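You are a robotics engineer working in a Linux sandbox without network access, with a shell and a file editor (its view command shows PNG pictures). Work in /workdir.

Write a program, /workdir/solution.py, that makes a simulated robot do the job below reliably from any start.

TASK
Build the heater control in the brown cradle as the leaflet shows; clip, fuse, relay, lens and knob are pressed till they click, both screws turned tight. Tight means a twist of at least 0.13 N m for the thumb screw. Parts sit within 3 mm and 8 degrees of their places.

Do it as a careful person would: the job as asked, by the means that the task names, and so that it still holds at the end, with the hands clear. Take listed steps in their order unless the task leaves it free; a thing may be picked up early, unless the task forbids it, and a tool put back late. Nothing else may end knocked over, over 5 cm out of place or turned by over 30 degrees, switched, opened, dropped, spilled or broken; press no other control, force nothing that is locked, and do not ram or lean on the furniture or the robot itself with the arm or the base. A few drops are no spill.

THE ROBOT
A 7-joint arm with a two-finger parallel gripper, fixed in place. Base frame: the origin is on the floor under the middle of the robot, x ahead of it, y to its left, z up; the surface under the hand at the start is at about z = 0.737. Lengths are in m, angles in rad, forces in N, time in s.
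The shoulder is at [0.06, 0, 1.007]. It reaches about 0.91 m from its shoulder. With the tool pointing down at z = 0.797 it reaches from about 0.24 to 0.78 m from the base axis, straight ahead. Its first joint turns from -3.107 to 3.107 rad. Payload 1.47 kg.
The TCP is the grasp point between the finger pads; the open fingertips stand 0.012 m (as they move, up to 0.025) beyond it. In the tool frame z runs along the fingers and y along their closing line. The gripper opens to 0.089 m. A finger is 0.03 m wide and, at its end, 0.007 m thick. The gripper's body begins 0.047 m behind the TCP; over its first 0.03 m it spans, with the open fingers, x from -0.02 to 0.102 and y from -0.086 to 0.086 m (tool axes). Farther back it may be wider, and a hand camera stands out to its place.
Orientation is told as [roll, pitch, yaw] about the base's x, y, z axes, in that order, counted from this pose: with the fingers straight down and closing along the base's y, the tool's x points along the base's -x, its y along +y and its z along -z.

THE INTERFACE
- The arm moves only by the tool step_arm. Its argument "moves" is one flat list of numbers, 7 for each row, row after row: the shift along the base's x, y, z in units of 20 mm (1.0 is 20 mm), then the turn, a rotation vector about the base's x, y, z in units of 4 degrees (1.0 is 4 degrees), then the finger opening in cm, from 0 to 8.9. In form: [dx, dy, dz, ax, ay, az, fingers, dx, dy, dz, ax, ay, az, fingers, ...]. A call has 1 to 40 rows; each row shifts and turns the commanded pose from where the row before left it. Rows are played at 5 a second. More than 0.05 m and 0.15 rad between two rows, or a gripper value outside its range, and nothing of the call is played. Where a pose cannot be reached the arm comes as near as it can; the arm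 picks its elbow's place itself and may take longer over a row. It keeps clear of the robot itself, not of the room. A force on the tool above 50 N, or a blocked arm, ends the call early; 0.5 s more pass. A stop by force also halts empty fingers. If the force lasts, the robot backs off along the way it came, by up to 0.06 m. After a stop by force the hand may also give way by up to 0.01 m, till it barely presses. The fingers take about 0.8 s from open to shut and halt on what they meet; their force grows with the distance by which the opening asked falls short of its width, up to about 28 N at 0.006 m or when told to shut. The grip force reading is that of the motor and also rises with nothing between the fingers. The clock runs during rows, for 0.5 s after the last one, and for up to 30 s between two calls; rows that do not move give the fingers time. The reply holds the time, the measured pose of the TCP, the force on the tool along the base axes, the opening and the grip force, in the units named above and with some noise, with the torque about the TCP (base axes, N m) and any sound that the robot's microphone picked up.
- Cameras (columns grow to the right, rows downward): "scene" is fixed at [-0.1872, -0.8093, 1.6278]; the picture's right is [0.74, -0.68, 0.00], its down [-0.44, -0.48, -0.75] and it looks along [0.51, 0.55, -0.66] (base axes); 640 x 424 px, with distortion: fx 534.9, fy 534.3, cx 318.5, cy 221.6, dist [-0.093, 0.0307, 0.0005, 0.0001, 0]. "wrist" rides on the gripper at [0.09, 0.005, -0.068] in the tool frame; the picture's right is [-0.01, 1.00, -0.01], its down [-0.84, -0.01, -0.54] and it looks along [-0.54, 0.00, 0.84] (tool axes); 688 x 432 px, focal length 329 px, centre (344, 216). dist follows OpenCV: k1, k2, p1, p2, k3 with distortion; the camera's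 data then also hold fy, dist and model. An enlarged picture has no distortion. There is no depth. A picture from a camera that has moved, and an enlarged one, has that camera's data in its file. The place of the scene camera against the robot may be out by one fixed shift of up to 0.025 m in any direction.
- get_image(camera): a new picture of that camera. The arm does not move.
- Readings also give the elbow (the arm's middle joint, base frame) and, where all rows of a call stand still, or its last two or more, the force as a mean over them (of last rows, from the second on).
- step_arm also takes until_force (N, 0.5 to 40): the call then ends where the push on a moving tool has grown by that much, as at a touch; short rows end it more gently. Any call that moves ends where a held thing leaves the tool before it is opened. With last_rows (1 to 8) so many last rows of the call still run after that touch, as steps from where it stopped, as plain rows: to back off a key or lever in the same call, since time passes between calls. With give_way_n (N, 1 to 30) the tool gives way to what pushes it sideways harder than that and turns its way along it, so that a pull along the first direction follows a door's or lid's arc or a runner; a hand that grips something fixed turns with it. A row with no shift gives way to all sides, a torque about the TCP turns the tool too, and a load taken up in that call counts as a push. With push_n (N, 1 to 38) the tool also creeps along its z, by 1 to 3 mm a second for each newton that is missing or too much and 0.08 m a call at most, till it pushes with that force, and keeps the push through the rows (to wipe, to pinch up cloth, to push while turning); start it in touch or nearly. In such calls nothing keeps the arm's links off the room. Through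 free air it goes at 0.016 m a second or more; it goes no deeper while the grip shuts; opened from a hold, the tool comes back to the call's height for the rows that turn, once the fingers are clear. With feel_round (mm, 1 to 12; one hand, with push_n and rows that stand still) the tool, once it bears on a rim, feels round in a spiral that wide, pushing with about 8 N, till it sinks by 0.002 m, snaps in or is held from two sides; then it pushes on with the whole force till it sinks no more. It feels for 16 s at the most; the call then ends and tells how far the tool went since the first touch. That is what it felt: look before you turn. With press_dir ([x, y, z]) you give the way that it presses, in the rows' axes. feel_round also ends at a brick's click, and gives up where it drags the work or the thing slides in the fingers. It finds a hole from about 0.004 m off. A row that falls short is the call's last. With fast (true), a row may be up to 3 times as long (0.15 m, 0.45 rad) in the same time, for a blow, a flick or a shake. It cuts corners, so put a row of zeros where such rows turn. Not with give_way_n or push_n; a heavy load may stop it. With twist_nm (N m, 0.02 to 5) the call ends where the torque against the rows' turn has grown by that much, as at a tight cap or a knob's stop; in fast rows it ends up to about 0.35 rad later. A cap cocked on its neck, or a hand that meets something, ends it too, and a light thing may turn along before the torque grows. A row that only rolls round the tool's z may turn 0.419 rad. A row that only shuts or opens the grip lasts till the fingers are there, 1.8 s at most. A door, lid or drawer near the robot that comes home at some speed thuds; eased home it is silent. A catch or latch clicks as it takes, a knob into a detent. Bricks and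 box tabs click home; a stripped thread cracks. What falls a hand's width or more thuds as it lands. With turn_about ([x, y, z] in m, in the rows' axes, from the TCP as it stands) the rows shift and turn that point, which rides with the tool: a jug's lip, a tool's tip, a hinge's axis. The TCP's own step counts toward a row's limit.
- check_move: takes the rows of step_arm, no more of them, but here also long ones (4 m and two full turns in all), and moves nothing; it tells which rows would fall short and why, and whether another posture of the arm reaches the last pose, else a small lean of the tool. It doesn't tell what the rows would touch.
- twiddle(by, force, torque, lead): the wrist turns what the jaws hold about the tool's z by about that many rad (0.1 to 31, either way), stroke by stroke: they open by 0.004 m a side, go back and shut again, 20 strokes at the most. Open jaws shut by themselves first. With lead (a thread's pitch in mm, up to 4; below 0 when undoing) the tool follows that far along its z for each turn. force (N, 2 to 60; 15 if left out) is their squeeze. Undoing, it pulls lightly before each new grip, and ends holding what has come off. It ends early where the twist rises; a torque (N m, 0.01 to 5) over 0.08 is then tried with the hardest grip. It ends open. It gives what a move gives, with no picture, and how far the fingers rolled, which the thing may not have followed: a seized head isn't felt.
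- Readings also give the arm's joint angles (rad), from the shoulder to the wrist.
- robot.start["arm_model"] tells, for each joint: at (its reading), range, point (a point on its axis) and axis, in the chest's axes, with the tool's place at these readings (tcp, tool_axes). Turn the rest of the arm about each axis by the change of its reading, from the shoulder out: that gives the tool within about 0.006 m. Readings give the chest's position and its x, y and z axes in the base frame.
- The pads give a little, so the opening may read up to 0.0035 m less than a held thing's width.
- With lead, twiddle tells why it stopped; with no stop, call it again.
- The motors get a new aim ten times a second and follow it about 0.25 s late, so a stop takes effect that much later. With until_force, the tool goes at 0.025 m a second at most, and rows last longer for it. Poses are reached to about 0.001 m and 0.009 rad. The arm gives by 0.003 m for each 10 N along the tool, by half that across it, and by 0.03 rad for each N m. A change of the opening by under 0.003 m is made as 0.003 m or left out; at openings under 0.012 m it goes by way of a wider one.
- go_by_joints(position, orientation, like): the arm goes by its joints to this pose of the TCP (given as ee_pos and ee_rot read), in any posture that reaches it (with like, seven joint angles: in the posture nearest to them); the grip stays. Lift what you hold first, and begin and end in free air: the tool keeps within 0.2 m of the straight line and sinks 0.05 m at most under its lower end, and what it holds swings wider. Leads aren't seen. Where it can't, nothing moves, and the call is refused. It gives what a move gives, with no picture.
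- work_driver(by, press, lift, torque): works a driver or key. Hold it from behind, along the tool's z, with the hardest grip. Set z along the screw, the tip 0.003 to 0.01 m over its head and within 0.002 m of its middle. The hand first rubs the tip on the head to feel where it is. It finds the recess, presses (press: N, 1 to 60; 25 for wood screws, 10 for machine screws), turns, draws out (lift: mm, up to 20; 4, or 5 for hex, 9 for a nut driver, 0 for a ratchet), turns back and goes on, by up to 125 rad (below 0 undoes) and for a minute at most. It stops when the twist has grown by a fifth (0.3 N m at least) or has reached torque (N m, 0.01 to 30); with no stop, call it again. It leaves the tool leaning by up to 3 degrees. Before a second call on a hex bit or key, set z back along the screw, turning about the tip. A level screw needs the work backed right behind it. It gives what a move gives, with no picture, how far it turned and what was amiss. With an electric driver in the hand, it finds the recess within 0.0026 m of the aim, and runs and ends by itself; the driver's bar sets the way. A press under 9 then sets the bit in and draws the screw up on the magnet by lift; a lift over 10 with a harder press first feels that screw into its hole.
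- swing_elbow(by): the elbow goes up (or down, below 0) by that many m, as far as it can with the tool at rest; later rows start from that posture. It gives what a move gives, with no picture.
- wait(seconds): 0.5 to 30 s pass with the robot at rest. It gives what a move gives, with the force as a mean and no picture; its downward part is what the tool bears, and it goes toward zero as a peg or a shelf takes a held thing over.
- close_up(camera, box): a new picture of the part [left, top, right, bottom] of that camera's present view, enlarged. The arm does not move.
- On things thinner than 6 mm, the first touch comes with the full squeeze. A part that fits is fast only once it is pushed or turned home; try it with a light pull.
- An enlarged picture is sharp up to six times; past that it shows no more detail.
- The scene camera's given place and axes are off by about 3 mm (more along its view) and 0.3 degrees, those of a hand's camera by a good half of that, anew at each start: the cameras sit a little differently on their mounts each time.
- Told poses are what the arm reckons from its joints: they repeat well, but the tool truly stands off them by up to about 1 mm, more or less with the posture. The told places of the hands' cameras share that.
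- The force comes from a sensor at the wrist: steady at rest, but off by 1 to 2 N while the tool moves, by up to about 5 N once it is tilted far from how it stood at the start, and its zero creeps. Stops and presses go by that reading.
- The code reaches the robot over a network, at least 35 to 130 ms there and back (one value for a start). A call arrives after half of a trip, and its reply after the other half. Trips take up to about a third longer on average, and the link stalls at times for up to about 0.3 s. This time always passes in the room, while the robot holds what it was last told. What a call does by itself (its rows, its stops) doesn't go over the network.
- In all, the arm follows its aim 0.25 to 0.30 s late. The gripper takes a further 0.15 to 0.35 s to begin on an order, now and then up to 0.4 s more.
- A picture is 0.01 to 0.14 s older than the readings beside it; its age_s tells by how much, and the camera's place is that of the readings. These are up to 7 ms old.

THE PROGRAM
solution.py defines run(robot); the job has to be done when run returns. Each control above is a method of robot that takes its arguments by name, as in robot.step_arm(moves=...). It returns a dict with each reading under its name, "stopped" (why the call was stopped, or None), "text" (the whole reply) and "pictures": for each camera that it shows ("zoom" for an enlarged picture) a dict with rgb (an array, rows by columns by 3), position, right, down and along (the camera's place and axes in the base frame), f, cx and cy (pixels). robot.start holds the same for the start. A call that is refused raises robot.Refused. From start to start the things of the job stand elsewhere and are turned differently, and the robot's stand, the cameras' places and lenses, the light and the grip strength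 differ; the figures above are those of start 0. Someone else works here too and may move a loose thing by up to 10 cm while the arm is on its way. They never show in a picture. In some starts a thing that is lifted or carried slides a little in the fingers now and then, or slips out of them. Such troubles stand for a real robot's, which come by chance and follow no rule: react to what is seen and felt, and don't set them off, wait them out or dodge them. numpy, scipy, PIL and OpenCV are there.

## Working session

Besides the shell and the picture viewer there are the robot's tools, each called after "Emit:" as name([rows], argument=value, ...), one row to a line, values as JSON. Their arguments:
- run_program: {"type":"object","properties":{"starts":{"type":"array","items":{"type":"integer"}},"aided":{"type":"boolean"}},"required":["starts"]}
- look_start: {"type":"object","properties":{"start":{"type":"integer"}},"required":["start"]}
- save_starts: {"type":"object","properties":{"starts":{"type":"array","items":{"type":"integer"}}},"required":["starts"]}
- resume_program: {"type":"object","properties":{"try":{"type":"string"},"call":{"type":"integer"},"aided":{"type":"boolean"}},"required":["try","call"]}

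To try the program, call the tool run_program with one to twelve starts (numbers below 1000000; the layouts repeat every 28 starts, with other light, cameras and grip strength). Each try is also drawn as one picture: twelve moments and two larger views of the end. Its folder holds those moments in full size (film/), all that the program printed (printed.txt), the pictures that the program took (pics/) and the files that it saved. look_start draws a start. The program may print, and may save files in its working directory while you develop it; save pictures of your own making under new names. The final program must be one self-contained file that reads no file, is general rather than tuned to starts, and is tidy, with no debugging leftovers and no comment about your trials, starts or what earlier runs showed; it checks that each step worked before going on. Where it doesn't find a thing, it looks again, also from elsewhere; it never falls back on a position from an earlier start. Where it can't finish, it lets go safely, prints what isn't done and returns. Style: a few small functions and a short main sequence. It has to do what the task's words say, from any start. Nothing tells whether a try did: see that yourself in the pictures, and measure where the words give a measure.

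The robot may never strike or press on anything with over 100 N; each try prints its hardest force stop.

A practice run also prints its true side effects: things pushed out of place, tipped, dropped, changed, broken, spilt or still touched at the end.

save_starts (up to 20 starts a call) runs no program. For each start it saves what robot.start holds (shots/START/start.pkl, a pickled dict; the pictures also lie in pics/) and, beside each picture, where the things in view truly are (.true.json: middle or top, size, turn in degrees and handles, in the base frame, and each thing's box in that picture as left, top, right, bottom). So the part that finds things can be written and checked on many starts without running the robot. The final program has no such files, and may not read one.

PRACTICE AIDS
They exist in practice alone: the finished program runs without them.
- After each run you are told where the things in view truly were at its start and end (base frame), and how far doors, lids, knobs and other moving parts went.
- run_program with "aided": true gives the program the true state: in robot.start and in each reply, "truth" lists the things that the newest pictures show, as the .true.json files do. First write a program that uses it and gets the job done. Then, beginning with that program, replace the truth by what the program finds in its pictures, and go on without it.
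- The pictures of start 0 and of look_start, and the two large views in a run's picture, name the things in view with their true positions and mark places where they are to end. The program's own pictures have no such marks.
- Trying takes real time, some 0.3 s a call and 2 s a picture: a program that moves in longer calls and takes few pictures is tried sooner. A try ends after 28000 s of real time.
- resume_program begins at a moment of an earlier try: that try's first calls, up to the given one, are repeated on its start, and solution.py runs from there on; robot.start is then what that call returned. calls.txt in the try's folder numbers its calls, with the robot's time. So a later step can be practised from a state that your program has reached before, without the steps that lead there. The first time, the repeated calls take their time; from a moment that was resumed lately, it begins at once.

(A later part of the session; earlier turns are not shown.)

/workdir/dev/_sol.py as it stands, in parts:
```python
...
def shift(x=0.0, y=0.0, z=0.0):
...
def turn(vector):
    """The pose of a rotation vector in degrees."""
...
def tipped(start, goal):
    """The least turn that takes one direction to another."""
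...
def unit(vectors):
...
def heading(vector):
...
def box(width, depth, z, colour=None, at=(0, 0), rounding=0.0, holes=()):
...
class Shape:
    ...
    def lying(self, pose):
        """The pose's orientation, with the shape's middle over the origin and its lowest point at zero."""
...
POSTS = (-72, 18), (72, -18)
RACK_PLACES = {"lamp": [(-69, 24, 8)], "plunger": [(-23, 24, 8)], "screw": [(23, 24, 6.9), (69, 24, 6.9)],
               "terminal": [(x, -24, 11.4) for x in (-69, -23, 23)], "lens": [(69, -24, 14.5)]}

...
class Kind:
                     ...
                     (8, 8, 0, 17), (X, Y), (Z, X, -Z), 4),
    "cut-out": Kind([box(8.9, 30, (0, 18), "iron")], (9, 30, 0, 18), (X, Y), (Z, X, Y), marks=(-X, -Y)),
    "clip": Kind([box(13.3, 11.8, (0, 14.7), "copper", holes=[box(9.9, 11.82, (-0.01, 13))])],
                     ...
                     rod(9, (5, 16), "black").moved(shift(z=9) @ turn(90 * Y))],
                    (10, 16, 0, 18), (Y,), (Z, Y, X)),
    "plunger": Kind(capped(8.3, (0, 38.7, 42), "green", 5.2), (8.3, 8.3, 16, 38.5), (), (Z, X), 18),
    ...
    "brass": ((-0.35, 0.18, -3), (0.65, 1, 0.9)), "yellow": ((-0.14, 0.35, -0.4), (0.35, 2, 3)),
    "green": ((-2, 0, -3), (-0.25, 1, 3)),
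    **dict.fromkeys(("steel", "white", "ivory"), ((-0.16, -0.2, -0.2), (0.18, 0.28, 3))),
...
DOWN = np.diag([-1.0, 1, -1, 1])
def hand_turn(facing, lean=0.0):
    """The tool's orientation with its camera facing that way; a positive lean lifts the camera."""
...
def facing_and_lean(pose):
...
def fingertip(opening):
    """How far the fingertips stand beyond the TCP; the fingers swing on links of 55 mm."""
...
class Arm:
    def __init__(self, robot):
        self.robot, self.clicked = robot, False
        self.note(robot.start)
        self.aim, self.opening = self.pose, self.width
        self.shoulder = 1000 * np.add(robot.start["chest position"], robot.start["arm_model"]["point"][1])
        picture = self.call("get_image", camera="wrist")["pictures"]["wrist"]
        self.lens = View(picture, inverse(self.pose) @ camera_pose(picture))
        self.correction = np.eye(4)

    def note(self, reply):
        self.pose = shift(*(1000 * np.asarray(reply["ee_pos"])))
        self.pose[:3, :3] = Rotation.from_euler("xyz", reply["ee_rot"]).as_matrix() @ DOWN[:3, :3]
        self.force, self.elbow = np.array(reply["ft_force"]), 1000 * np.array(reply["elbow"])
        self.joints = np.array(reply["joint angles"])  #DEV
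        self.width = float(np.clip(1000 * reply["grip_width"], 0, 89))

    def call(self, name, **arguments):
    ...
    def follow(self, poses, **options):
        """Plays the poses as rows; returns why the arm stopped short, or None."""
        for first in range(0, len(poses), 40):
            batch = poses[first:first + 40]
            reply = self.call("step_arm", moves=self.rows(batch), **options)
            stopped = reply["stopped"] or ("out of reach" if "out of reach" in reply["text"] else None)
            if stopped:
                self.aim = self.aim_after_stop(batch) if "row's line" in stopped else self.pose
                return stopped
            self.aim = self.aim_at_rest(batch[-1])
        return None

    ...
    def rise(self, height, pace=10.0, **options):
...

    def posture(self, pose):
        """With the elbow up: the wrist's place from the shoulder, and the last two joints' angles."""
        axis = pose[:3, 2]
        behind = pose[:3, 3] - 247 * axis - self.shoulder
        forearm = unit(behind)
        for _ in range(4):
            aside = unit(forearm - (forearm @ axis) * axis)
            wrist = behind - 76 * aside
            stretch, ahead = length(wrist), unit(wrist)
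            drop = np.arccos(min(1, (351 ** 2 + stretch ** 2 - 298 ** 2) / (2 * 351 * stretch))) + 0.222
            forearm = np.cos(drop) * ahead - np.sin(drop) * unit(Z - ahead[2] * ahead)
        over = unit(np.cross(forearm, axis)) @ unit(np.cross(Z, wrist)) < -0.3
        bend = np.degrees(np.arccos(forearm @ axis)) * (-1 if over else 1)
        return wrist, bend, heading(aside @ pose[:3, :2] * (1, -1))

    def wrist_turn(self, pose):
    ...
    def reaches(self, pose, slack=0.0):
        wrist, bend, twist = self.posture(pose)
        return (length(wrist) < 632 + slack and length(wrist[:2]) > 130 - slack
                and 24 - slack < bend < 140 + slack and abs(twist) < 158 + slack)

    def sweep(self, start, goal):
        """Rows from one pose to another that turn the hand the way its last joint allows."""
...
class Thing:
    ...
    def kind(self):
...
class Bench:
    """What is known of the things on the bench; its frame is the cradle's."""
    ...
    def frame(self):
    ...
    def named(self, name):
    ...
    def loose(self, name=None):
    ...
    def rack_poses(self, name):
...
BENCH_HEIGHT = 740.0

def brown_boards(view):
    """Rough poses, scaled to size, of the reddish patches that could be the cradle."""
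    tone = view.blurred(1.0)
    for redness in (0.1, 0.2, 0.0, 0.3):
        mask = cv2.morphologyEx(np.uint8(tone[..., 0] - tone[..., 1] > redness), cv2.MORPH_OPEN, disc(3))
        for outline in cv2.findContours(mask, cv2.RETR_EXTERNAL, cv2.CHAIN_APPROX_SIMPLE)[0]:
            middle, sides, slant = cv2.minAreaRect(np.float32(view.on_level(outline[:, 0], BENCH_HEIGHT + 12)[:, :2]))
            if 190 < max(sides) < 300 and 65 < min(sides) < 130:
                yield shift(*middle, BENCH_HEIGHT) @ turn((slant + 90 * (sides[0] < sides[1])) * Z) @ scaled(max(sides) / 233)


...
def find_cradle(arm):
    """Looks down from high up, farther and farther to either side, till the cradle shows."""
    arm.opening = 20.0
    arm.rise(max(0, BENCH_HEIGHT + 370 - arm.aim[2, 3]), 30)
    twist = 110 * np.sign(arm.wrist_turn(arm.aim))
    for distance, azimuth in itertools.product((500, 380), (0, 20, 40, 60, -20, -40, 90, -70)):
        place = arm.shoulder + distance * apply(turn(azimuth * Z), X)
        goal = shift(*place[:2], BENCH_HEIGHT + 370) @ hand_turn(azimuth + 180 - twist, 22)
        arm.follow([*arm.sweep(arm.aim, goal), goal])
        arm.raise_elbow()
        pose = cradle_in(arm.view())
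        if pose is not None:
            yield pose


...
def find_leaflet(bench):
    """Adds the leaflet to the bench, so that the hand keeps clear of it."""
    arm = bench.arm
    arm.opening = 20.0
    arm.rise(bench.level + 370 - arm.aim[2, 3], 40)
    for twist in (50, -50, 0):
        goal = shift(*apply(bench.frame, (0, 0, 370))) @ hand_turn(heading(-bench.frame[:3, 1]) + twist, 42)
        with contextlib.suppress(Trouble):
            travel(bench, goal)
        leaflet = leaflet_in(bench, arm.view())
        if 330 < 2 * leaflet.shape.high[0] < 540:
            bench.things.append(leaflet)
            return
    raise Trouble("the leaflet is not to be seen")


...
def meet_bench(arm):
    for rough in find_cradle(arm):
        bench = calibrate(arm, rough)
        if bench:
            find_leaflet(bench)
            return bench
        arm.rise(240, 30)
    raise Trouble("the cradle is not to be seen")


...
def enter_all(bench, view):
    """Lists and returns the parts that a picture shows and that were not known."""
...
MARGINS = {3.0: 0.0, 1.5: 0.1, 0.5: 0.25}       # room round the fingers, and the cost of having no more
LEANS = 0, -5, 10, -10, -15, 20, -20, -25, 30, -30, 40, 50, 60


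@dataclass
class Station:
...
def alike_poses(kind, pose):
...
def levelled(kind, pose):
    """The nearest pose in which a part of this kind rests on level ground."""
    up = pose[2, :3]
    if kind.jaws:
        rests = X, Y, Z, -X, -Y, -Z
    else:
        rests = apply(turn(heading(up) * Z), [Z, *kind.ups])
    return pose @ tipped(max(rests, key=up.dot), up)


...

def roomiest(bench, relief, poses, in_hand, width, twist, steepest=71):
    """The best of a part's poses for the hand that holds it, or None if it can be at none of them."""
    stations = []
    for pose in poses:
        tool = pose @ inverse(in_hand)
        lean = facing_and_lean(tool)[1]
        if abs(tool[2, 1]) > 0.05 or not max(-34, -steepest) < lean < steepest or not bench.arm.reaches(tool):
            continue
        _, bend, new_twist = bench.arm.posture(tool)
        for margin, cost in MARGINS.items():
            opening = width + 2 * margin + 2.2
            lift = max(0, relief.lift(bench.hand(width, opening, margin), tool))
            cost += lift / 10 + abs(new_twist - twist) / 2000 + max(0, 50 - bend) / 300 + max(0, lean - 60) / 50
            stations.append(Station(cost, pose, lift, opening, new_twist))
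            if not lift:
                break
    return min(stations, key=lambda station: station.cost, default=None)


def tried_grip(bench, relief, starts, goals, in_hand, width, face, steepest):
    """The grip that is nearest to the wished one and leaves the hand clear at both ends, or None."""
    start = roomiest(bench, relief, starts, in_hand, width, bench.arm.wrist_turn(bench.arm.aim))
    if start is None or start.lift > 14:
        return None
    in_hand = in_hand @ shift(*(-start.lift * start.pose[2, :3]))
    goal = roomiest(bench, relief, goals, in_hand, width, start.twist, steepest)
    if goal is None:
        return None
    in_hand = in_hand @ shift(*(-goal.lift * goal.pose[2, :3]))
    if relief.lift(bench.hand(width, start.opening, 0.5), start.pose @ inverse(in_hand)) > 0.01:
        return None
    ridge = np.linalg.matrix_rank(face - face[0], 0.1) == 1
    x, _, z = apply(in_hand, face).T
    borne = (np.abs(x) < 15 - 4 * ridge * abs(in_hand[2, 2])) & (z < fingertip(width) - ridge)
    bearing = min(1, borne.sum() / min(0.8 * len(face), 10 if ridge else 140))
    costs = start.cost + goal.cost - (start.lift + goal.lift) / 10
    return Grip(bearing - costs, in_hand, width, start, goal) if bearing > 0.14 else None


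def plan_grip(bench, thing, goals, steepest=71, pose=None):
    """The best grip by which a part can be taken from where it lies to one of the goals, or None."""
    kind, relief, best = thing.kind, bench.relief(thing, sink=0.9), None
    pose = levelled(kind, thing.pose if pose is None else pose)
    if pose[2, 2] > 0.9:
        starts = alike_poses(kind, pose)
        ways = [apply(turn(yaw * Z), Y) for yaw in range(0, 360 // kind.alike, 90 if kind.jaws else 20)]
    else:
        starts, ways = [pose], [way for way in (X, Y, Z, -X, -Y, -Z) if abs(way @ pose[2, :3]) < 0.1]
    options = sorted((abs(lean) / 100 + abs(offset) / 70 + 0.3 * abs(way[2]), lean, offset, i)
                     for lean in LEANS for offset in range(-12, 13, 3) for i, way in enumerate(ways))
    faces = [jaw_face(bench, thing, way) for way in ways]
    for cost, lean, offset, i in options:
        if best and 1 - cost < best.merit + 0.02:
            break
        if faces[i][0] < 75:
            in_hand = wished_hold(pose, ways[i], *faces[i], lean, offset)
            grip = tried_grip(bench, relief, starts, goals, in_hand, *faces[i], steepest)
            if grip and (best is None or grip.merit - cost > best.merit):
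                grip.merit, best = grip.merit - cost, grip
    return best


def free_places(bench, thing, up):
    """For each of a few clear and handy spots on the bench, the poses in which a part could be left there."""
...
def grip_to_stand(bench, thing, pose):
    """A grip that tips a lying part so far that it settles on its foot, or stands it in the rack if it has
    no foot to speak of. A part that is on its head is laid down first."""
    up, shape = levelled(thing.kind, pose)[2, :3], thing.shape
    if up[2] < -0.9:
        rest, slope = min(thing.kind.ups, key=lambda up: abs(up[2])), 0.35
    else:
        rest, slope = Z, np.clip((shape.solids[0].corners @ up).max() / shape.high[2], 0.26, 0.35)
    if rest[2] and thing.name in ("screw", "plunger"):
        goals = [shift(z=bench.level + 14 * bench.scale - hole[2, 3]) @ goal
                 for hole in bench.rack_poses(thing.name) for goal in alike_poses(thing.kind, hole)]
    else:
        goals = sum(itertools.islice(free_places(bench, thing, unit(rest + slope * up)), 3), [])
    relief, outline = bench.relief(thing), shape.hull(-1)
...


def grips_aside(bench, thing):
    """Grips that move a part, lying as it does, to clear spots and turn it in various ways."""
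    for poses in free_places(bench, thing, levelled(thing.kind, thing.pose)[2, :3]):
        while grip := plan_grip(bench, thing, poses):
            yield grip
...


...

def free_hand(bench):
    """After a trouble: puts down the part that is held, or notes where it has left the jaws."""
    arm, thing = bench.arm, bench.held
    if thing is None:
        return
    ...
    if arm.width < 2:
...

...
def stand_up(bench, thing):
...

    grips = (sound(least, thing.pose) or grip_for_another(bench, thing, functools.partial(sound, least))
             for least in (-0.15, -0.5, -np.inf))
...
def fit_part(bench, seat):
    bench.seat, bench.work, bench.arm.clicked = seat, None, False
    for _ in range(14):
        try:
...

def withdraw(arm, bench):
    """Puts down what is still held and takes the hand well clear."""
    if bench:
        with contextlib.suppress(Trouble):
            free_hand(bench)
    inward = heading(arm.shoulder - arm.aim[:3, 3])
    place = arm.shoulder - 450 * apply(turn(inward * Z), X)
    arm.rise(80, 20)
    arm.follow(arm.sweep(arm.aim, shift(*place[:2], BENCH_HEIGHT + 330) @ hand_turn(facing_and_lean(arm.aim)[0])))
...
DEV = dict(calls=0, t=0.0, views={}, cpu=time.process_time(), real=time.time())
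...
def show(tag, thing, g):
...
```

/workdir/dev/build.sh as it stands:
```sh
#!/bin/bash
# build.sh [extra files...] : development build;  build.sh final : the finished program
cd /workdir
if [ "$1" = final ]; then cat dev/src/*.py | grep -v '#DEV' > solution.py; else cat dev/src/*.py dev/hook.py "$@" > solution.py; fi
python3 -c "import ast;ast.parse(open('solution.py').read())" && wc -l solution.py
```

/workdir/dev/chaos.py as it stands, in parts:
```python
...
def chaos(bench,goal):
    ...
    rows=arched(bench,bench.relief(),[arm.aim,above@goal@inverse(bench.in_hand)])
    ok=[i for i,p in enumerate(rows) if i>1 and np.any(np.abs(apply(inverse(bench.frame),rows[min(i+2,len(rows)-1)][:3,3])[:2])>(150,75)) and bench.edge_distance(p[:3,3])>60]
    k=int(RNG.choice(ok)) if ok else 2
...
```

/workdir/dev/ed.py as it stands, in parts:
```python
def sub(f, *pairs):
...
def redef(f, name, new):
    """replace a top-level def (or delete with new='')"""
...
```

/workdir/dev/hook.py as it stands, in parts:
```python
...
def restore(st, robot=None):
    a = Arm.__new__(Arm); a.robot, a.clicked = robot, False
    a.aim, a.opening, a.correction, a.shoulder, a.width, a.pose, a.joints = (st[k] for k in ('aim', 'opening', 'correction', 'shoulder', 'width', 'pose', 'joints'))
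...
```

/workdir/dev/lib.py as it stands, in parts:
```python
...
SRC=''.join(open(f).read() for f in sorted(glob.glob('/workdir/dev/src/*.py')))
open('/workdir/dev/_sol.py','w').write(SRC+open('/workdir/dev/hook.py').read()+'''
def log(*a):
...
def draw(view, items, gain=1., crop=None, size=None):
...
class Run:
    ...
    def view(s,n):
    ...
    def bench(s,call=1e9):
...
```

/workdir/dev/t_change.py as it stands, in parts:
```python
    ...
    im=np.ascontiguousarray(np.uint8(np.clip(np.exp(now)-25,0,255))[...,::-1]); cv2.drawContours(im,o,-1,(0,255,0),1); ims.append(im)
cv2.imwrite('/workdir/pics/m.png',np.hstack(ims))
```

```bash
cd /workdir/dev && ./lg 037_start1 1150 'SAVE|settle|host|identify|hold' | awk '$1<1345' | grep -E "aside|put|shut" | cut -c1-130 | head -24; ./lg 037_start10 911 | grep aside | head -4| cut -c1-130; grep -h -A14 "^=== " ../runs/037_start8/text.txt | grep -E "^===|stopped" | grep -B1 -E "force on the tool (rose|reached|exc|was)|50" | grep -v "as much as was asked" | grep -B1 stopped | cut -c1-200 | head; cat > mv.py <<'E'
"""mv.py run:call[:names] ... half-size montage"""
from lib import *
ims=[]
for a in sys.argv[1:]:
    run,n,*names=a.split(':'); r=Run(run); n=min(r.views,key=lambda k:abs(k-int(n)))
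    im=draw(r.view(n),[(t.shape,t.pose) for t in (r.bench(n+3).things if names else []) if t.name in names]); cv2.putText(im,f'{run} {n}',(5,25),0,.9,(0,255,255),2); ims.append(cv2.resize(im,(458,288),interpolation=cv2.INTER_AREA))
while len(ims)%3: ims.append(0*ims[0])
cv2.imwrite('/workdir/pics/m.png',np.vstack([np.hstack(ims[i:i+3]) for i in range(0,len(ims),3)]))
E
python3 mv.py 037_start8:{874,994,926,1351:spindle,1357,1186}
```

```text
1182 shut 6.4 6.45 [-.02 .45 -.12] [. .1 .1]
1197 aside lamp merit .61 w 7.9 mid [-8.2 -. 23.8] | f/l [80. -5.] lift 4.9 gap 8 tw 142 | f/l [-210. 70.] lift 1.3 gap 8 tw 142
1203 shut 8.0 7.85 [-.27 -.18 .3] [.3 .1 .3]
1208 put [-1.41 -.63 .45] [.1 -.1 .9]
1212 aside lamp merit .64 w 7.9 mid [-8.2 . 23.8] | f/l [-223. -5.] lift 4.9 gap 8 tw 75 | f/l [-210. 70.] lift 1.3 gap 8 tw 142
1217 shut 8.4 7.85 [.11 .15 -.03] [.2 .4 .5]
1222 put [-.49 .63 .51] [.1 -.2 .6]
1226 aside lamp merit .62 w 7.9 mid [-8.2 -. 23.8] | f/l [-212. -5.] lift 4.9 gap 8 tw 63 | f/l [-210. 70.] lift 1.3 gap 8 tw 143
1231 shut 8.4 7.85 [-.27 .39 .2] [-.1 .1 .3]
1236 put [.04 .75 .27] [.3 . .7]
1240 aside lamp merit .62 w 7.9 mid [-8.2 -. 23.8] | f/l [-218. -5.] lift 4.9 gap 8 tw 67 | f/l [-210. 70.] lift 1.3 gap 8 tw 142
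1245 shut 8.0 7.85 [-.07 .06 .09] [.1 .1 .4]
1250 put [.14 -.1 .28] [.5 -.3 .5]
1254 aside lamp merit .62 w 7.9 mid [-8.2 . 23.8] | f/l [-205. -5.] lift 4.9 gap 8 tw 58 | f/l [-210. 70.] lift 1.3 gap 8 tw 142
1259 shut 8.0 7.85 [.04 -.35 .08] [.3 .1 .1]
1264 put [-.05 -.1 -.02] [.2 -.1 .5]
1268 aside lamp merit .63 w 7.9 mid [-8.2 . 23.8] | f/l [-221. -5.] lift 4.9 gap 8 tw 71 | f/l [-210. 70.] lift 1.3 gap 8 tw 143
1273 shut .0 7.85 [.2 1.96 4.37] [-.1 .4 5.1]
1277 aside lamp merit .66 w 7.9 mid [-8.2 -. 23.8] | f/l [-217. -5.] lift 4.9 gap 8 tw 68 | f/l [-210. 70.] lift 1.3 gap 8 tw 143
1282 shut 8.4 7.85 [-.78 .55 -.55] [-.1 .2 .4]
1287 put [.13 .53 .25] [.7 -.2 1.1]
1296 shut 7.6 7.85 [.2 .46 .24] [.4 .1 .2]
1310 aside lamp merit .55 w 7.9 mid [-8.2 -. 23.8] | f/l [-17. -5.] lift 4.9 gap 8 tw -119 | f/l [-60. 70.] lift 1.3 gap 8 tw -133
1315 shut 8.4 7.85 [-.39 .02 -.69] [.4 .1 .2]
911 aside plunger merit .92 w 8.4 mid [6.3 . 21.3] | f/l [90. .] lift 3.4 gap 8 tw 50 | f/l [30. -.] lift .0 gap 8 tw 110
925 aside plunger merit .90 w 8.4 mid [6.3 . 21.3] | f/l [30. .] lift 3.4 gap 8 tw 110 | f/l [-150. -.] lift .0 gap 8 tw -71
938 aside plunger merit .92 w 8.4 mid [6.3 -. 21.3] | f/l [-150. .] lift 3.4 gap 8 tw -72 | f/l [90. -.] lift .0 gap 8 tw 50
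951 aside plunger merit .95 w 8.4 mid [6.3 -. 21.3] | f/l [-270. .] lift 3.4 gap 8 tw 49 | f/l [30. -.] lift .0 gap 8 tw 110
--
stopped in row 6: the held thing left the tool; the commanded pose is now the measured one
```

View /workdir/pics/m.png

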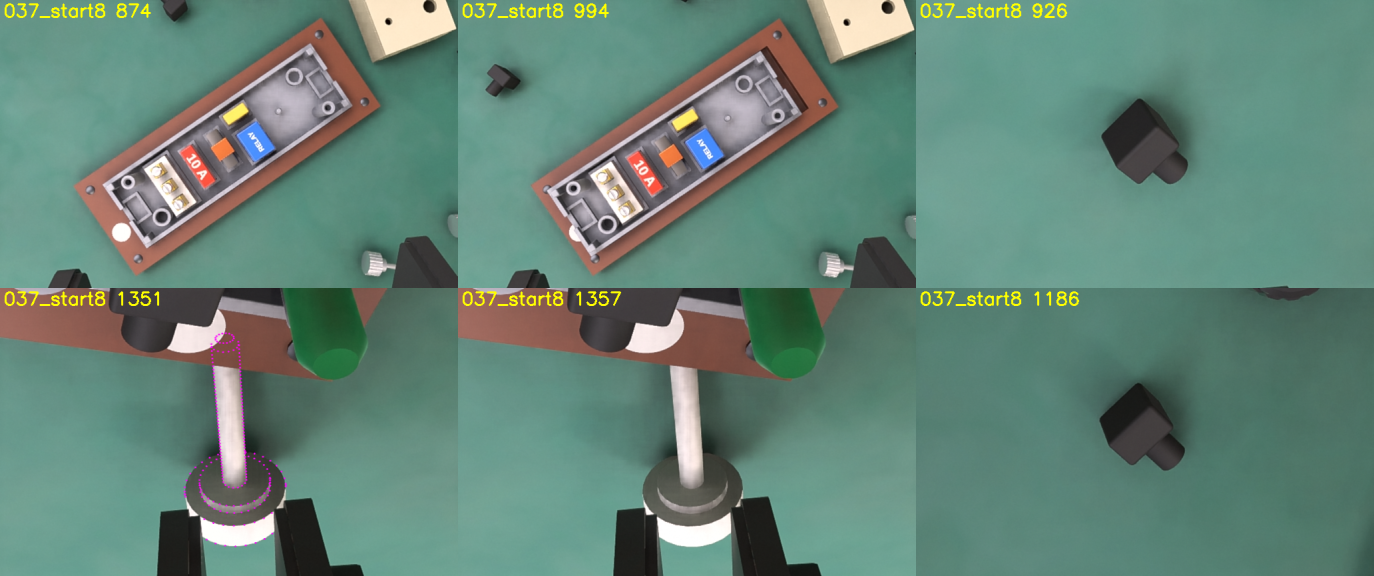

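```bash
cd /workdir/dev && cat > e.py <<'E'
from ed import *
sub('b_kit','''    "cut-out": Kind([box(8.9, 30, (0, 18), "iron")], (9, 30, 0, 18), (X, Y), (Z, X, Y), marks=(-X, -Y)),''',
'''    "cut-out": Kind([box(8.9, 30, (0, 18), "iron"), box(0.02, 23, (3, 15), "works", (-4.45, 0))],
                    (9, 30, 0, 18), (X, Y), (Z, X, -X, Y), marks=(-X, -Y)),''',
'''(10, 16, 0, 18), (Y,), (Z, Y, X)),''','''(10, 16, 0, 18), (Y,), (Z, Y, X, unit(Z - 0.37 * X), unit(Y - 0.29 * X))),''',
'''    "green": ((-2, 0, -3), (-0.25, 1, 3)),''','''    "green": ((-2, 0, -3), (-0.25, 1, 3)), "works": ((-0.35, -0.2, -3), (0.4, 1.1, 1.2)),''')
sub('h_grip','rests = X, Y, Z, -X, -Y, -Z','rests = X, Y, Z, -X, -Y, -Z, *kind.ups',
'in_hand, width, twist, steepest=71)','in_hand, width, twist, steepest=STEEPEST)',
'goals, steepest=71,','goals, steepest=STEEPEST,',
'''30, -30, 40, 50, 60
''','''30, -30, 40, 50, 60
STEEPEST = 78
RACK_SLOPES = {"screw": 0.0, "plunger": 0.23, "lamp": 0.23}     # how aslant these can be set in the rack's holes
''',
'(z < fingertip(width) - ridge)','(z < fingertip(width) - 2.2 * ridge)',
'''    for poses in free_places(bench, thing, levelled(thing.kind, thing.pose)[2, :3]):
''','''    up = levelled(thing.kind, thing.pose)[2, :3]
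    for poses in free_places(bench, thing, up.round() if thing.kind.jaws else up):
''',
'''    if rest[2] and thing.name in ("screw", "plunger"):
        goals = [shift(z=bench.level + 14 * bench.scale - hole[2, 3]) @ goal
                 for hole in bench.rack_poses(thing.name) for goal in alike_poses(thing.kind, hole)]
''','''    if rest[2] and thing.name in RACK_SLOPES:
        aslant = tipped(unit(Z + RACK_SLOPES[thing.name] * up), Z) @ shift(z=-1.5 * bench.scale)
        goals = [shift(*hole[:2, 3], bench.level + 15.5 * bench.scale) @ turn(yaw * Z) @ aslant
                 for hole in bench.rack_poses(thing.name) for yaw in range(0, 360, 20)]
''')
sub('j_main','functools.partial(sound, least))','functools.partial(sound, least + 0.12))')
sub('d_arm','''        self.joints = np.array(reply["joint angles"])  #DEV
''','''        self.joints = np.array(reply["joint angles"])
''','''    def posture(self, pose):''','''    def untwist(self):
        """In free air, with the tool upright: takes up the posture in which the upper arm points ahead."""
        like = [np.radians(heading(self.pose[:3, 3] - self.shoulder)), 0, 0, 1.7, 0, 1.4, np.radians(self.wrist_turn(self.pose))]
        orientation = Rotation.from_matrix((self.pose @ DOWN)[:3, :3]).as_euler("xyz")
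        self.call("go_by_joints", position=(self.pose[:3, 3] / 1000).tolist(), orientation=orientation.tolist(),
                  like=[float(value) for value in like])
        log('untwist', np.array(like), self.joints)  #DEV
        self.aim = self.pose

    def posture(self, pose):''')
sub('f_setup','''def brown_boards(view):''','''def park(arm):
    """Takes the empty hand high up and clear of everything, and the arm to its plain posture."""
    place = arm.shoulder + 430 * unit((arm.aim[:3, 3] - arm.shoulder) * (1, 1, 0))
    arm.rise(max(0, BENCH_HEIGHT + 180 - arm.aim[2, 3]), 20)
    arm.follow(arm.sweep(arm.aim, shift(*place[:2], BENCH_HEIGHT + 370) @ hand_turn(facing_and_lean(arm.aim)[0])))
    if abs(arm.joints[2]) > 0.6 and arm.pose[2, 3] > BENCH_HEIGHT + 170:
        with contextlib.suppress(Trouble):
            arm.untwist()


def brown_boards(view):''','''    arm.rise(max(0, BENCH_HEIGHT + 370 - arm.aim[2, 3]), 30)
''','''    park(arm)
''','''    arm.opening = 20.0
    arm.rise(bench.level + 370 - arm.aim[2, 3], 40)
''','''    park(arm)
''','''        arm.rise(240, 30)
''','''        park(arm)
''')
sub('j_main','''            free_hand(bench)
            bench.work''','''            free_hand(bench)
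            if abs(bench.arm.joints[2]) > 1.4:
                park(bench.arm)
            bench.work''')
redef('j_main','withdraw','''
def withdraw(arm, bench):
    """Puts down what is still held and takes the hand well clear."""
    if bench:
        with contextlib.suppress(Trouble):
            free_hand(bench)
    park(arm)
''')
E
python3 e.py && cat > t.py <<'E'
from lib import *
DEV['verbose']=1
for run,n,name in (('037_start12',419,'cut-out'),('037_start8',926,'grommet'),('037_start8',1186,'grommet'),('037_start8',1194,'grommet'),('037_start8',1028,'grommet')):
    r=Run(run); b=r.bench(n); b.held=None
    for t in b.loose(name): b.things.remove(t)
    enter_all(b,r.view(n))
for run,sc in (('036_start8',.92),('037_start10',1.),('034_start9',1.08),('036_start13',.92),('037_start12',.92),('034_start5',.92),('034_start7',.92)):
  b0=Run(run).bench(168); b=Bench(b0.arm,b0.frame,sc); b.things+= [Thing('rack',b.shapes['rack'],b0.named('rack')[0].pose,True),b0.named('leaflet')[0]]
  for name in ('plunger','lamp','screw'):
        sh=b.shapes[name]; best=None
        for yaw in (0,90,180,270):
            t=Thing(name,sh,b.frame@shift(-200,60)@turn(yaw*Z)@sh.lying(tipped(X,Z))); b.things.append(t)
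            g=grip_to_stand(b,t,t.pose); b.things.pop()
            if g and (best is None or g.merit>best.merit): best=g
        show(sc,t,best)
E
time python3 t.py
```

```text
identify 419 525 cut-out [-1.  0. -0.] 4 [0.63 0.85 0.99 0.85] cut-out [-1. -0.  0.] 4 [0.63 0.85 0.99 0.85]
identify 926 330 grommet [-0. -0.  1.] 2 [0.9  0.89 0.94 1.  ] grommet [-0. -0.  1.] 2 [0.9  0.88 0.95 1.  ]
identify 1186 320 grommet [-0. -0.  1.] 1 [0.77 0.74 0.92 1.  ] grommet [-0. -0.  1.] 1 [0.77 0.74 0.92 1.  ]
identify 1194 325 grommet [-0. -0.  1.] 2 [0.89 0.91 0.93 1.  ] grommet [-0.  0.  1.] 2 [0.63 0.51 0.85 1.  ]
identify 1028 285 grommet [-0. -0.  1.] -0 [0.88 0.91 0.95 1.  ] grommet [-0. -0.  1.] -0 [0.88 0.91 0.95 1.  ]
0.92 plunger merit 0.58 w 7.6 mid [-5.8  0.  21.7] | f/l [-128.   -0.] lift 3.8 gap 8 tw 28 | f/l [-260.   77.] lift 0.0 gap 8 tw 153
0.92 lamp merit 0.50 w 6.7 mid [-11.5  -0.   22.3] | f/l [-128.   -0.] lift 4.0 gap 8 tw 28 | f/l [80. 77.] lift 2.3 gap 8 tw 156
0.92 screw merit 0.38 w 16.6 mid [-7.9 -0.  23.9] | f/l [-128.  -15.] lift 3.7 gap 8 tw 23 | f/l [80. 75.] lift 0.2 gap 5 tw 147
1.0 plunger merit 0.48 w 8.3 mid [-3.4 -0.  23.2] | f/l [-177.   -5.] lift 5.0 gap 8 tw 17 | f/l [40. 72.] lift 0.0 gap 8 tw 154
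1.0 lamp merit -0.27 w 7.3 mid [-20.5  -0.   22.6] | f/l [-177.    0.] lift 3.6 gap 8 tw 19 | f/l [40. 77.] lift 5.0 gap 8 tw 157
1.0 screw merit 0.43 w 18.0 mid [-8.7  0.  23.4] | f/l [-87. -15.] lift 3.0 gap 8 tw -49 | f/l [-100.   75.] lift 0.2 gap 8 tw -149
1.08 plunger merit 0.61 w 9.0 mid [-6.9  0.  23.2] | f/l [-181.   -5.] lift 4.7 gap 8 tw 18 | f/l [40. 72.] lift 0.0 gap 8 tw 153
1.08 lamp merit 0.45 w 7.9 mid [-9.8  0.  21.2] | f/l [-181.    0.] lift 3.3 gap 8 tw 21 | f/l [20. 77.] lift 0.0 gap 8 tw 157
1.08 screw merit 0.48 w 19.4 mid [-9.3  0.  22.8] | f/l [-181.  -15.] lift 2.3 gap 8 tw 15 | f/l [20. 75.] lift 0.0 gap 8 tw 144
0.92 plunger merit 0.59 w 7.6 mid [-5.8  0.  21.7] | f/l [-141.   -0.] lift 3.8 gap 8 tw 19 | f/l [-260.   77.] lift 0.0 gap 8 tw 145
0.92 lamp merit 0.45 w 6.7 mid [-14.5  -0.   22.3] | f/l [-51.   0.] lift 4.0 gap 8 tw -70 | f/l [-100.   77.] lift 2.3 gap 8 tw -158
0.92 screw merit 0.38 w 16.6 mid [-7.9 -0.  23.9] | f/l [-51. -15.] lift 3.7 gap 8 tw -57 | f/l [-80.  75.] lift 0.2 gap 5 tw -138
0.92 plunger merit 0.61 w 7.6 mid [-5.7  0.  21.7] | f/l [-49.   0.] lift 3.8 gap 8 tw -77 | f/l [-120.   77.] lift 0.0 gap 8 tw -156
0.92 lamp merit 0.45 w 6.7 mid [-11.5   0.   22.3] | f/l [-49.   0.] lift 4.0 gap 8 tw -77 | f/l [-220.   77.] lift 2.3 gap 8 tw 157
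0.92 screw merit 0.40 w 16.6 mid [-7.9  0.  23.9] | f/l [-49. -15.] lift 3.7 gap 8 tw -64 | f/l [-100.   75.] lift 0.2 gap 5 tw -136
0.92 plunger merit 0.58 w 7.6 mid [-6.3  0.  21.8] | f/l [-89.  -0.] lift 3.8 gap 8 tw -72 | f/l [-140.   77.] lift 0.6 gap 8 tw -156
0.92 lamp merit 0.09 w 6.7 mid [-17.4  -0.   22.3] | f/l [-179.   -0.] lift 4.0 gap 8 tw 17 | f/l [40. 77.] lift 2.2 gap 8 tw 149
0.92 screw merit 0.39 w 16.6 mid [-7.9 -0.  23.9] | f/l [-89. -15.] lift 3.7 gap 8 tw -55 | f/l [-120.   75.] lift 0.2 gap 5 tw -141
0.92 plunger merit 0.61 w 7.6 mid [-5.7  0.  21.7] | f/l [-229.   -0.] lift 3.8 gap 8 tw 105 | f/l [-260.   77.] lift 0.0 gap 8 tw 145
0.92 lamp merit 0.40 w 6.7 mid [-14.5   0.   22.3] | f/l [-139.    0.] lift 4.0 gap 8 tw 15 | f/l [-100.   77.] lift 2.3 gap 8 tw -156
0.92 screw merit 0.39 w 16.6 mid [-7.9  0.  23.9] | f/l [-229.  -15.] lift 3.7 gap 8 tw 83 | f/l [-260.   75.] lift 0.2 gap 5 tw 143
real	0m49.325s
user	0m52.361s
sys	0m0.103s
```

```bash
cd /workdir/dev && cat > e.py <<'E'
from ed import *
sub('b_kit','''RACK_PLACES = {"lamp": [(-69, 24, 8)], "plunger": [(-23, 24, 8)], "screw": [(23, 24, 6.9), (69, 24, 6.9)],
               "terminal": [(x, -24, 11.4) for x in (-69, -23, 23)], "lens": [(69, -24, 14.5)]}''',
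'''RACK_PLACES = {"lamp": [(-69, 24, 8), (-23, 24, 8)], "plunger": [(-23, 24, 8)], "lens": [(69, -24, 14.5)],
               "screw": [(23, 24, 6.9), (69, 24, 6.9)], "terminal": [(x, -24, 11.4) for x in (-69, -23, 23)]}''')
sub('d_arm','''        self.robot, self.clicked = robot, False
''','''        self.robot, self.clicked = robot, False
        self.reserve = 0.0      # how far to keep from the limits of its reach, once it has fallen short
''','''            if stopped:
                self.aim = self.aim_after''','''            if stopped:
                self.reserve += 4 * (stopped == "out of reach")
                self.aim = self.aim_after''','''        wrist, bend, twist = self.posture(pose)
        return (length''','''        (wrist, bend, twist), slack = self.posture(pose), slack - self.reserve
        return (length''')
sub('j_main','''    bench.seat, bench.work, bench.arm.clicked = seat, None, False
''','''    arm = bench.arm
    bench.seat, bench.work, arm.clicked, arm.reserve = seat, None, False, 0.0
''','''            if abs(bench.arm.joints[2]) > 1.4:
                park(bench.arm)''','''            if abs(arm.joints[2]) > 1.4:
                park(arm)''')
sub('/workdir/dev/hook.py','a.robot, a.clicked = robot, False','a.robot, a.clicked, a.reserve = robot, False, 0.')
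sub('/workdir/dev/chaos.py','>(150,75)','>(118,48)')
E
python3 e.py && ./build.sh dev/chaos.py && python3 names.py
```

```text
2194 solution.py
undefined set() unused {'pose_key', '_', 'run', 'sys', '__init__', 'os'}
```

Emit:
run_program(starts=[1,2,3,6])

```text
start 1: the program ran to its end; ended at 3249 s after 1732 calls; force stops 0; side effects: none; picture: runs/038_start1/film.png
truly, at the start (base frame, m): grey chassis middle [0.819, 0.216, 0.764], turned -165.0 degrees; ceramic terminal block middle [0.13, 0.414, 0.751], turned 168.0 degrees; brass terminal middle [0.69, -0.033, 0.755], turned 91.0 degrees; brass terminal middle [0.335, 0.136, 0.755], turned -34.0 degrees; brass terminal middle [0.371, 0.102, 0.755], turned -170.0 degrees; bimetal cut-out middle [0.459, 0.412, 0.754], turned 20.0 degrees; yellow capacitor middle [0.377, 0.65, 0.754], turned -158.0 degrees; cord grommet middle [0.163, 0.363, 0.754], turned 26.0 degrees; cord grommet middle [0.337, 0.167, 0.754], turned -44.0 degrees; neon lamp middle [0.482, 0.462, 0.758], turned -57.0 degrees; white cam spindle middle [0.202, 0.316, 0.772], turned -125.0 degrees; green reset plunger middle [0.563, 0.094, 0.775], turned -47.0 degrees; cream cover middle [0.285, 0.522, 0.759], turned 116.0 degrees; copper saddle clip middle [0.427, 0.504, 0.751], turned 149.0 degrees; red fuse carrier middle [0.113, 0.515, 0.75], turned -11.0 degrees; blue relay middle [0.261, 0.4, 0.754], turned 25.0 degrees
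truly, at the end (base frame, m): grey chassis middle [0.436, 0.312, 0.77], turned -47.0 degrees; ceramic terminal block middle [0.398, 0.354, 0.762], turned 133.0 degrees; brass terminal middle [0.398, 0.354, 0.773], turned -138.0 degrees; brass terminal middle [0.386, 0.344, 0.773], turned 133.0 degrees; brass terminal middle [0.408, 0.364, 0.773], turned -137.0 degrees; bimetal cut-out middle [0.432, 0.317, 0.765], turned -47.0 degrees; yellow capacitor middle [0.461, 0.31, 0.765], turned 132.0 degrees; cord grommet middle [0.503, 0.24, 0.765], turned -47.0 degrees; cord grommet middle [0.369, 0.384, 0.765], turned 133.0 degrees; neon lamp middle [0.482, 0.462, 0.758], turned -57.0 degrees; white cam spindle middle [0.202, 0.316, 0.772], turned -125.0 degrees; green reset plunger middle [0.372, 0.353, 0.783], turned -115.0 degrees; cream cover middle [0.285, 0.522, 0.759], turned 116.0 degrees; copper saddle clip middle [0.432, 0.316, 0.768], turned 134.0 degrees; red fuse carrier middle [0.416, 0.334, 0.766], turned 133.0 degrees; blue relay middle [0.441, 0.292, 0.768], turned -48.0 degrees
chassis: TEST DROP
block: TEST DROP
terminal: TEST DROP
terminal: TEST DROP
terminal: TEST DROP
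cut-out: TEST DROP
clip: TEST DROP
capacitor: TEST DROP
relay: TEST DROP
fuse: TEST DROP
grommet: TEST DROP
grommet: TEST DROP
plunger: TEST DROP
plunger: the plunger does not go home
plunger: the plunger is not where it was
plunger: the plunger is not where it was
plunger: the plunger is not where it was
plunger: the plunger is not where it was
plunger: the plunger is not where it was
plunger: the plunger is not where it was
plunger: the plunger is not where it was
plunger: the plunger is not where it was
plunger: the plunger is not where it was
plunger: the plunger is not where it was
plunger: the plunger is not where it was
<run_path>.Failure: the plunger could not be fitted

start 2: the program ran to its end; ended at 2314 s after 1200 calls; force stops 0; side effects: none; picture: runs/038_start2/film.png
truly, at the start (base frame, m): grey chassis middle [0.368, 0.628, 0.755], turned -106.0 degrees; ceramic terminal block middle [0.204, 0.682, 0.743], turned -72.0 degrees; brass terminal middle [0.669, 0.248, 0.747], turned -142.0 degrees; brass terminal middle [0.453, 0.076, 0.747], turned 77.0 degrees; brass terminal middle [0.332, 0.25, 0.747], turned -109.0 degrees; bimetal cut-out middle [0.235, 0.568, 0.745], turned -31.0 degrees; yellow capacitor middle [0.132, 0.626, 0.746], turned 75.0 degrees; cord grommet middle [0.349, 0.313, 0.745], turned -80.0 degrees; cord grommet middle [0.267, 0.458, 0.745], turned 179.0 degrees; neon lamp middle [0.424, 0.161, 0.749], turned 96.0 degrees; white cam spindle middle [0.245, 0.36, 0.763], turned -27.0 degrees; green reset plunger middle [0.598, 0.125, 0.766], turned -52.0 degrees; cream cover middle [0.838, 0.189, 0.75], turned -77.0 degrees; copper saddle clip middle [0.472, 0.487, 0.742], turned -86.0 degrees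; red fuse carrier middle [0.455, 0.534, 0.741], turned -32.0 degrees; blue relay middle [0.315, 0.434, 0.745], turned 59.0 degrees
truly, at the end (base frame, m): grey chassis middle [0.49, 0.353, 0.761], turned -52.0 degrees; ceramic terminal block middle [0.457, 0.397, 0.753], turned -52.0 degrees; brass terminal middle [0.457, 0.396, 0.763], turned 128.0 degrees; brass terminal middle [0.446, 0.388, 0.763], turned -52.0 degrees; brass terminal middle [0.468, 0.405, 0.763], turned -142.0 degrees; bimetal cut-out middle [0.487, 0.358, 0.756], turned -52.0 degrees; yellow capacitor middle [0.514, 0.35, 0.756], turned -52.0 degrees; cord grommet middle [0.548, 0.28, 0.756], turned -52.0 degrees; cord grommet middle [0.433, 0.427, 0.755], turned 128.0 degrees; neon lamp middle [0.461, 0.202, 0.74], turned -64.0 degrees; white cam spindle middle [0.519, 0.317, 0.773], turned -9.0 degrees; green reset plunger middle [0.432, 0.401, 0.768], turned -4.0 degrees; cream cover middle [0.838, 0.189, 0.75], turned -77.0 degrees; copper saddle clip middle [0.486, 0.358, 0.759], turned 128.0 degrees; red fuse carrier middle [0.473, 0.376, 0.757], turned -52.0 degrees; blue relay middle [0.494, 0.334, 0.759], turned 128.0 degrees
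chassis: TEST DROP
block: TEST DROP
terminal: TEST DROP
terminal: TEST DROP
terminal: TEST DROP
cut-out: TEST DROP
clip: TEST DROP
capacitor: TEST DROP
relay: TEST DROP
fuse: TEST DROP
grommet: TEST DROP
grommet: TEST DROP
plunger: TEST DROP
spindle: TEST DROP
lamp: TEST DROP
lamp: the lamp is not where it was
lamp: the lamp is not where it was
lamp: the lamp is not where it was
lamp: the lamp is not where it was
lamp: the lamp is not where it was
lamp: the lamp is not where it was
<run_path>.Failure: the lamp could not be fitted

start 3: the program ran to its end; ended at 2150 s after 1418 calls; force stops 0; side effects: the hand isn't clear of hc grommet1; picture: runs/038_start3/film.png
truly, at the start (base frame, m): grey chassis middle [0.803, 0.348, 0.759], turned 29.0 degrees; ceramic terminal block middle [0.079, 0.496, 0.747], turned 14.0 degrees; brass terminal middle [0.339, 0.501, 0.757], turned 79.0 degrees; brass terminal middle [0.608, 0.071, 0.751], turned -114.0 degrees; brass terminal middle [0.41, 0.219, 0.751], turned -138.0 degrees; bimetal cut-out middle [0.241, 0.587, 0.75], turned 62.0 degrees; yellow capacitor middle [0.443, 0.386, 0.756], turned -57.0 degrees; cord grommet middle [0.254, 0.434, 0.75], turned -137.0 degrees; cord grommet middle [0.154, 0.472, 0.75], turned 122.0 degrees; neon lamp middle [0.665, 0.226, 0.753], turned 26.0 degrees; white cam spindle middle [0.204, 0.391, 0.767], turned 175.0 degrees; green reset plunger middle [0.549, 0.235, 0.77], turned -39.0 degrees; cream cover middle [0.214, 0.772, 0.754], turned -82.0 degrees; copper saddle clip middle [0.288, 0.578, 0.747], turned -92.0 degrees; red fuse carrier middle [0.21, 0.535, 0.746], turned -145.0 degrees; blue relay middle [0.329, 0.344, 0.75], turned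 70.0 degrees
truly, at the end (base frame, m): grey chassis middle [0.394, 0.435, 0.765], turned -39.0 degrees; ceramic terminal block middle [0.353, 0.469, 0.757], turned 141.0 degrees; brass terminal middle [0.345, 0.458, 0.767], turned -129.0 degrees; brass terminal middle [0.353, 0.468, 0.767], turned -129.0 degrees; brass terminal middle [0.362, 0.479, 0.767], turned -129.0 degrees; bimetal cut-out middle [0.389, 0.439, 0.76], turned 140.0 degrees; yellow capacitor middle [0.417, 0.437, 0.76], turned -40.0 degrees; cord grommet middle [0.324, 0.492, 0.76], turned 141.0 degrees; cord grommet middle [0.463, 0.378, 0.762], turned -39.0 degrees; neon lamp middle [0.665, 0.226, 0.753], turned 26.0 degrees; white cam spindle middle [0.204, 0.391, 0.767], turned 175.0 degrees; green reset plunger middle [0.549, 0.235, 0.77], turned -39.0 degrees; cream cover middle [0.214, 0.772, 0.754], turned -82.0 degrees; copper saddle clip middle [0.389, 0.439, 0.763], turned -40.0 degrees; red fuse carrier middle [0.372, 0.453, 0.761], turned 141.0 degrees; blue relay middle [0.401, 0.418, 0.763], turned -39.0 degrees
chassis: TEST DROP
block: TEST DROP
terminal: TEST DROP
terminal: TEST DROP
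terminal: TEST DROP
cut-out: TEST DROP
clip: TEST DROP
capacitor: TEST DROP
relay: TEST DROP
fuse: TEST DROP
grommet: TEST DROP
grommet: TEST DROP
grommet: the grommet does not go home
grommet: the grommet does not go home
grommet: the grommet does not go home
grommet: the grommet does not go home
grommet: the grommet does not go home
grommet: the grommet does not go home
grommet: the grommet does not go home
grommet: the grommet does not go home
grommet: the grommet does not go home
grommet: the grommet does not go home
grommet: the grommet does not go home
grommet: the grommet does not go home
<run_path>.Failure: the grommet could not be fitted

start 6: the program ran to its end; ended at 64 s after 39 calls; force stops 0; side effects: none; picture: runs/038_start6/film.png
truly, at the start (base frame, m): grey chassis middle [0.353, 0.637, 0.752], turned -144.0 degrees; ceramic terminal block middle [0.444, 0.511, 0.741], turned -78.0 degrees; brass terminal middle [0.727, 0.127, 0.745], turned -46.0 degrees; brass terminal middle [0.501, 0.193, 0.745], turned -168.0 degrees; brass terminal middle [0.757, 0.074, 0.745], turned 75.0 degrees; bimetal cut-out middle [0.266, 0.538, 0.744], turned -157.0 degrees; yellow capacitor middle [0.311, 0.476, 0.744], turned 134.0 degrees; cord grommet middle [0.438, 0.17, 0.744], turned 17.0 degrees; neon lamp middle [0.404, 0.37, 0.747], turned -48.0 degrees; white cam spindle middle [0.181, 0.521, 0.76], turned 64.0 degrees; green reset plunger middle [0.637, 0.097, 0.763], turned -51.0 degrees; cream cover middle [0.826, 0.12, 0.748], turned 111.0 degrees; copper saddle clip middle [0.187, 0.586, 0.741], turned 108.0 degrees; red fuse carrier middle [0.279, 0.414, 0.74], turned 70.0 degrees; blue relay middle [0.581, 0.552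, 0.744], turned 4.0 degrees; thumb screw middle [0.715, 0.297, 0.744], turned 68.0 degrees
truly, at the end (base frame, m): grey chassis middle [0.353, 0.637, 0.752], turned -144.0 degrees; ceramic terminal block middle [0.444, 0.511, 0.741], turned -78.0 degrees; brass terminal middle [0.727, 0.127, 0.745], turned -46.0 degrees; brass terminal middle [0.501, 0.193, 0.745], turned -168.0 degrees; brass terminal middle [0.757, 0.074, 0.745], turned 75.0 degrees; bimetal cut-out middle [0.266, 0.538, 0.744], turned -157.0 degrees; yellow capacitor middle [0.311, 0.476, 0.744], turned 134.0 degrees; cord grommet middle [0.324, 0.735, 0.744], turned -150.0 degrees; cord grommet middle [0.438, 0.17, 0.744], turned 17.0 degrees; white cam spindle middle [0.181, 0.521, 0.76], turned 64.0 degrees; green reset plunger middle [0.637, 0.097, 0.763], turned -51.0 degrees; cream cover middle [0.826, 0.12, 0.748], turned 111.0 degrees; copper saddle clip middle [0.187, 0.586, 0.741], turned 108.0 degrees; blue relay middle [0.581, 0.552, 0.744], turned 4.0 degrees; thumb screw middle [0.715, 0.297, 0.744], turned 68.0 degrees; thumb screw middle [0.572, 0.285, 0.749], turned 153.0 degrees
<run_path>.Trouble: the arm stopped on its way (out of reach)
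```

```bash
cd /workdir/dev && ./sm '038*' | sed -E 's/<([0-9]+)  DROP>/*\1/g; s/rack [^|]*//'; grep untwist ../runs/038*/log.txt
```

```text
038_start1 t3249 c1082 r3164 |chas *105 (3.5) P1(-0.0)|bloc *146 (0.9)|term *184 (0.2)|term *224 p (-0.8)|term p *294 p (-0.1)|cut- *350 (0.3)|clip p p *418 (1.4) P18(-0.0)|capa *467 p (-0.1)|rela p *540 x5(2.0) P30(-0.2)|fuse p *621 p p x2(1.2) P8(-0.3)|grom *716 (2.7) P14(-0.1)|grom *768 x5(2.4) P10(0.1)|plun *822 r x3(1.1) P1(5.3) P1(5.1) <880 plunger does not go home> <882 plunger is not where it was> <967 plunger is not where it was> <1051 plunger is not where it was> <1135 plunger is not where it was> <1220 plunger is not where it was> <1305 plunger is not where it was> <1391 plunger is not where it was> <1475 plunger is not where it was> <1559 plunger is not where it was> <1646 plunger is not where it was> <1732 plunger is not where it was>
038_start2 t2314 c575 r2039 |chas *113 (0.3)|bloc *151 (1.1) P0(-0.1)|term *195 (-0.2)|term *234 (0.2)|term *272 p p (0.1)|cut- *342 p (-0.1)|clip p p *445 p (1.2) P17(-0.3)|capa *507 (3.4) P0(-0.3)|rela p p *580 p (1.2) P32(-0.3)|fuse p *669 (2.8) P11(-0.0)|grom *722 (2.7) P22(-0.6)|grom p p *820 p (2.7) P18(0.1)|plun *914 (-0.4)|spin *954 p (0.0)|lamp *1011 D <1026 lamp is not where it was> D <1060 lamp is not where it was> D <1099 lamp is not where it was> D <1115 lamp is not where it was> D <1153 lamp is not where it was> D <1188 lamp is not where it was> D
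038_start3 t2150 c206 r1886 |chas p p *133 D (0.0)|bloc *180 (0.9)|term *244 (0.2)|term *282 (-0.0)|term p p *349 p (0.1)|cut- *406 p (-0.0)|clip p *479 p p (1.3) P20(-0.2)|capa *559 p p p (0.1)|rela p p *667 p p (1.0) P26(-0.2)|fuse p *766 x2(0.7)|grom *809 p (2.5) P18(-0.2)|grom *873 p (3.2) P40(2.9) P40(3.0) <953 grommet does not go home> seat[0.2, 1.5, 3.0, 1.8] P41(3.4) P40(3.0) <993 grommet does not go home> seat[0.2, 0.8, 3.0, 0.3] P41(3.0) P40(2.3) <1034 grommet does not go home> seat[0.1, 0.5, 3.0, 2.0] P39(2.5) P39(2.2) <1078 grommet does not go home> seat[0.1, 0.6, 3.0, 2.0] P42(2.3) P40(2.2) <1122 grommet does not go home> seat[0.1, 0.4, 3.0, 0.8] P40(2.5) P39(2.4) <1166 grommet does not go home> P40(2.4) P40(2.4) <1206 grommet does not go home> seat[0.1, 0.4, 3.1, 1.6] P40(2.5) P41(2.4) <1249 grommet does not go home> seat[0.2, 0.3, 3.0, 1.6] P40(2.4) P40(2.4) <1293 grommet does not go home> seat[0.1, -0.1, 3.1, 0.3] P40(2.4) P40(2.5) <1336 grommet does not go home> seat[0.3, 0.2, 3.0, 3.8] P40(2.5) P40(2.4) <1377 grommet does not go home> seat[0.3, 0.2, 3.0, 3.8] P40(2.6) P39(2.7) <1418 grommet does not go home>
038_start6 t64 c2 r38 !!<run_path>.Trouble: the arm stopped on its way (out of reach)
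../runs/038_start1/log.txt:[4 t6 c0 r3] untwist [-0.18  0.    0.    1.7   0.    1.4   2.96] [-0.18 -0.15 -0.    1.79 -0.    1.5   2.96]
../runs/038_start2/log.txt:[1151 t2142 c459 r1831] untwist [0.75 0.   0.   1.7  0.   1.4  0.28] [ 0.72 -0.16  0.02  1.8   0.01  1.5   0.27]
../runs/038_start3/log.txt:[4 t5 c0 r3] untwist [ 0.47  0.    0.    1.7   0.    1.4  -2.67] [ 0.48 -0.15 -0.    1.79 -0.    1.5  -2.67]
```

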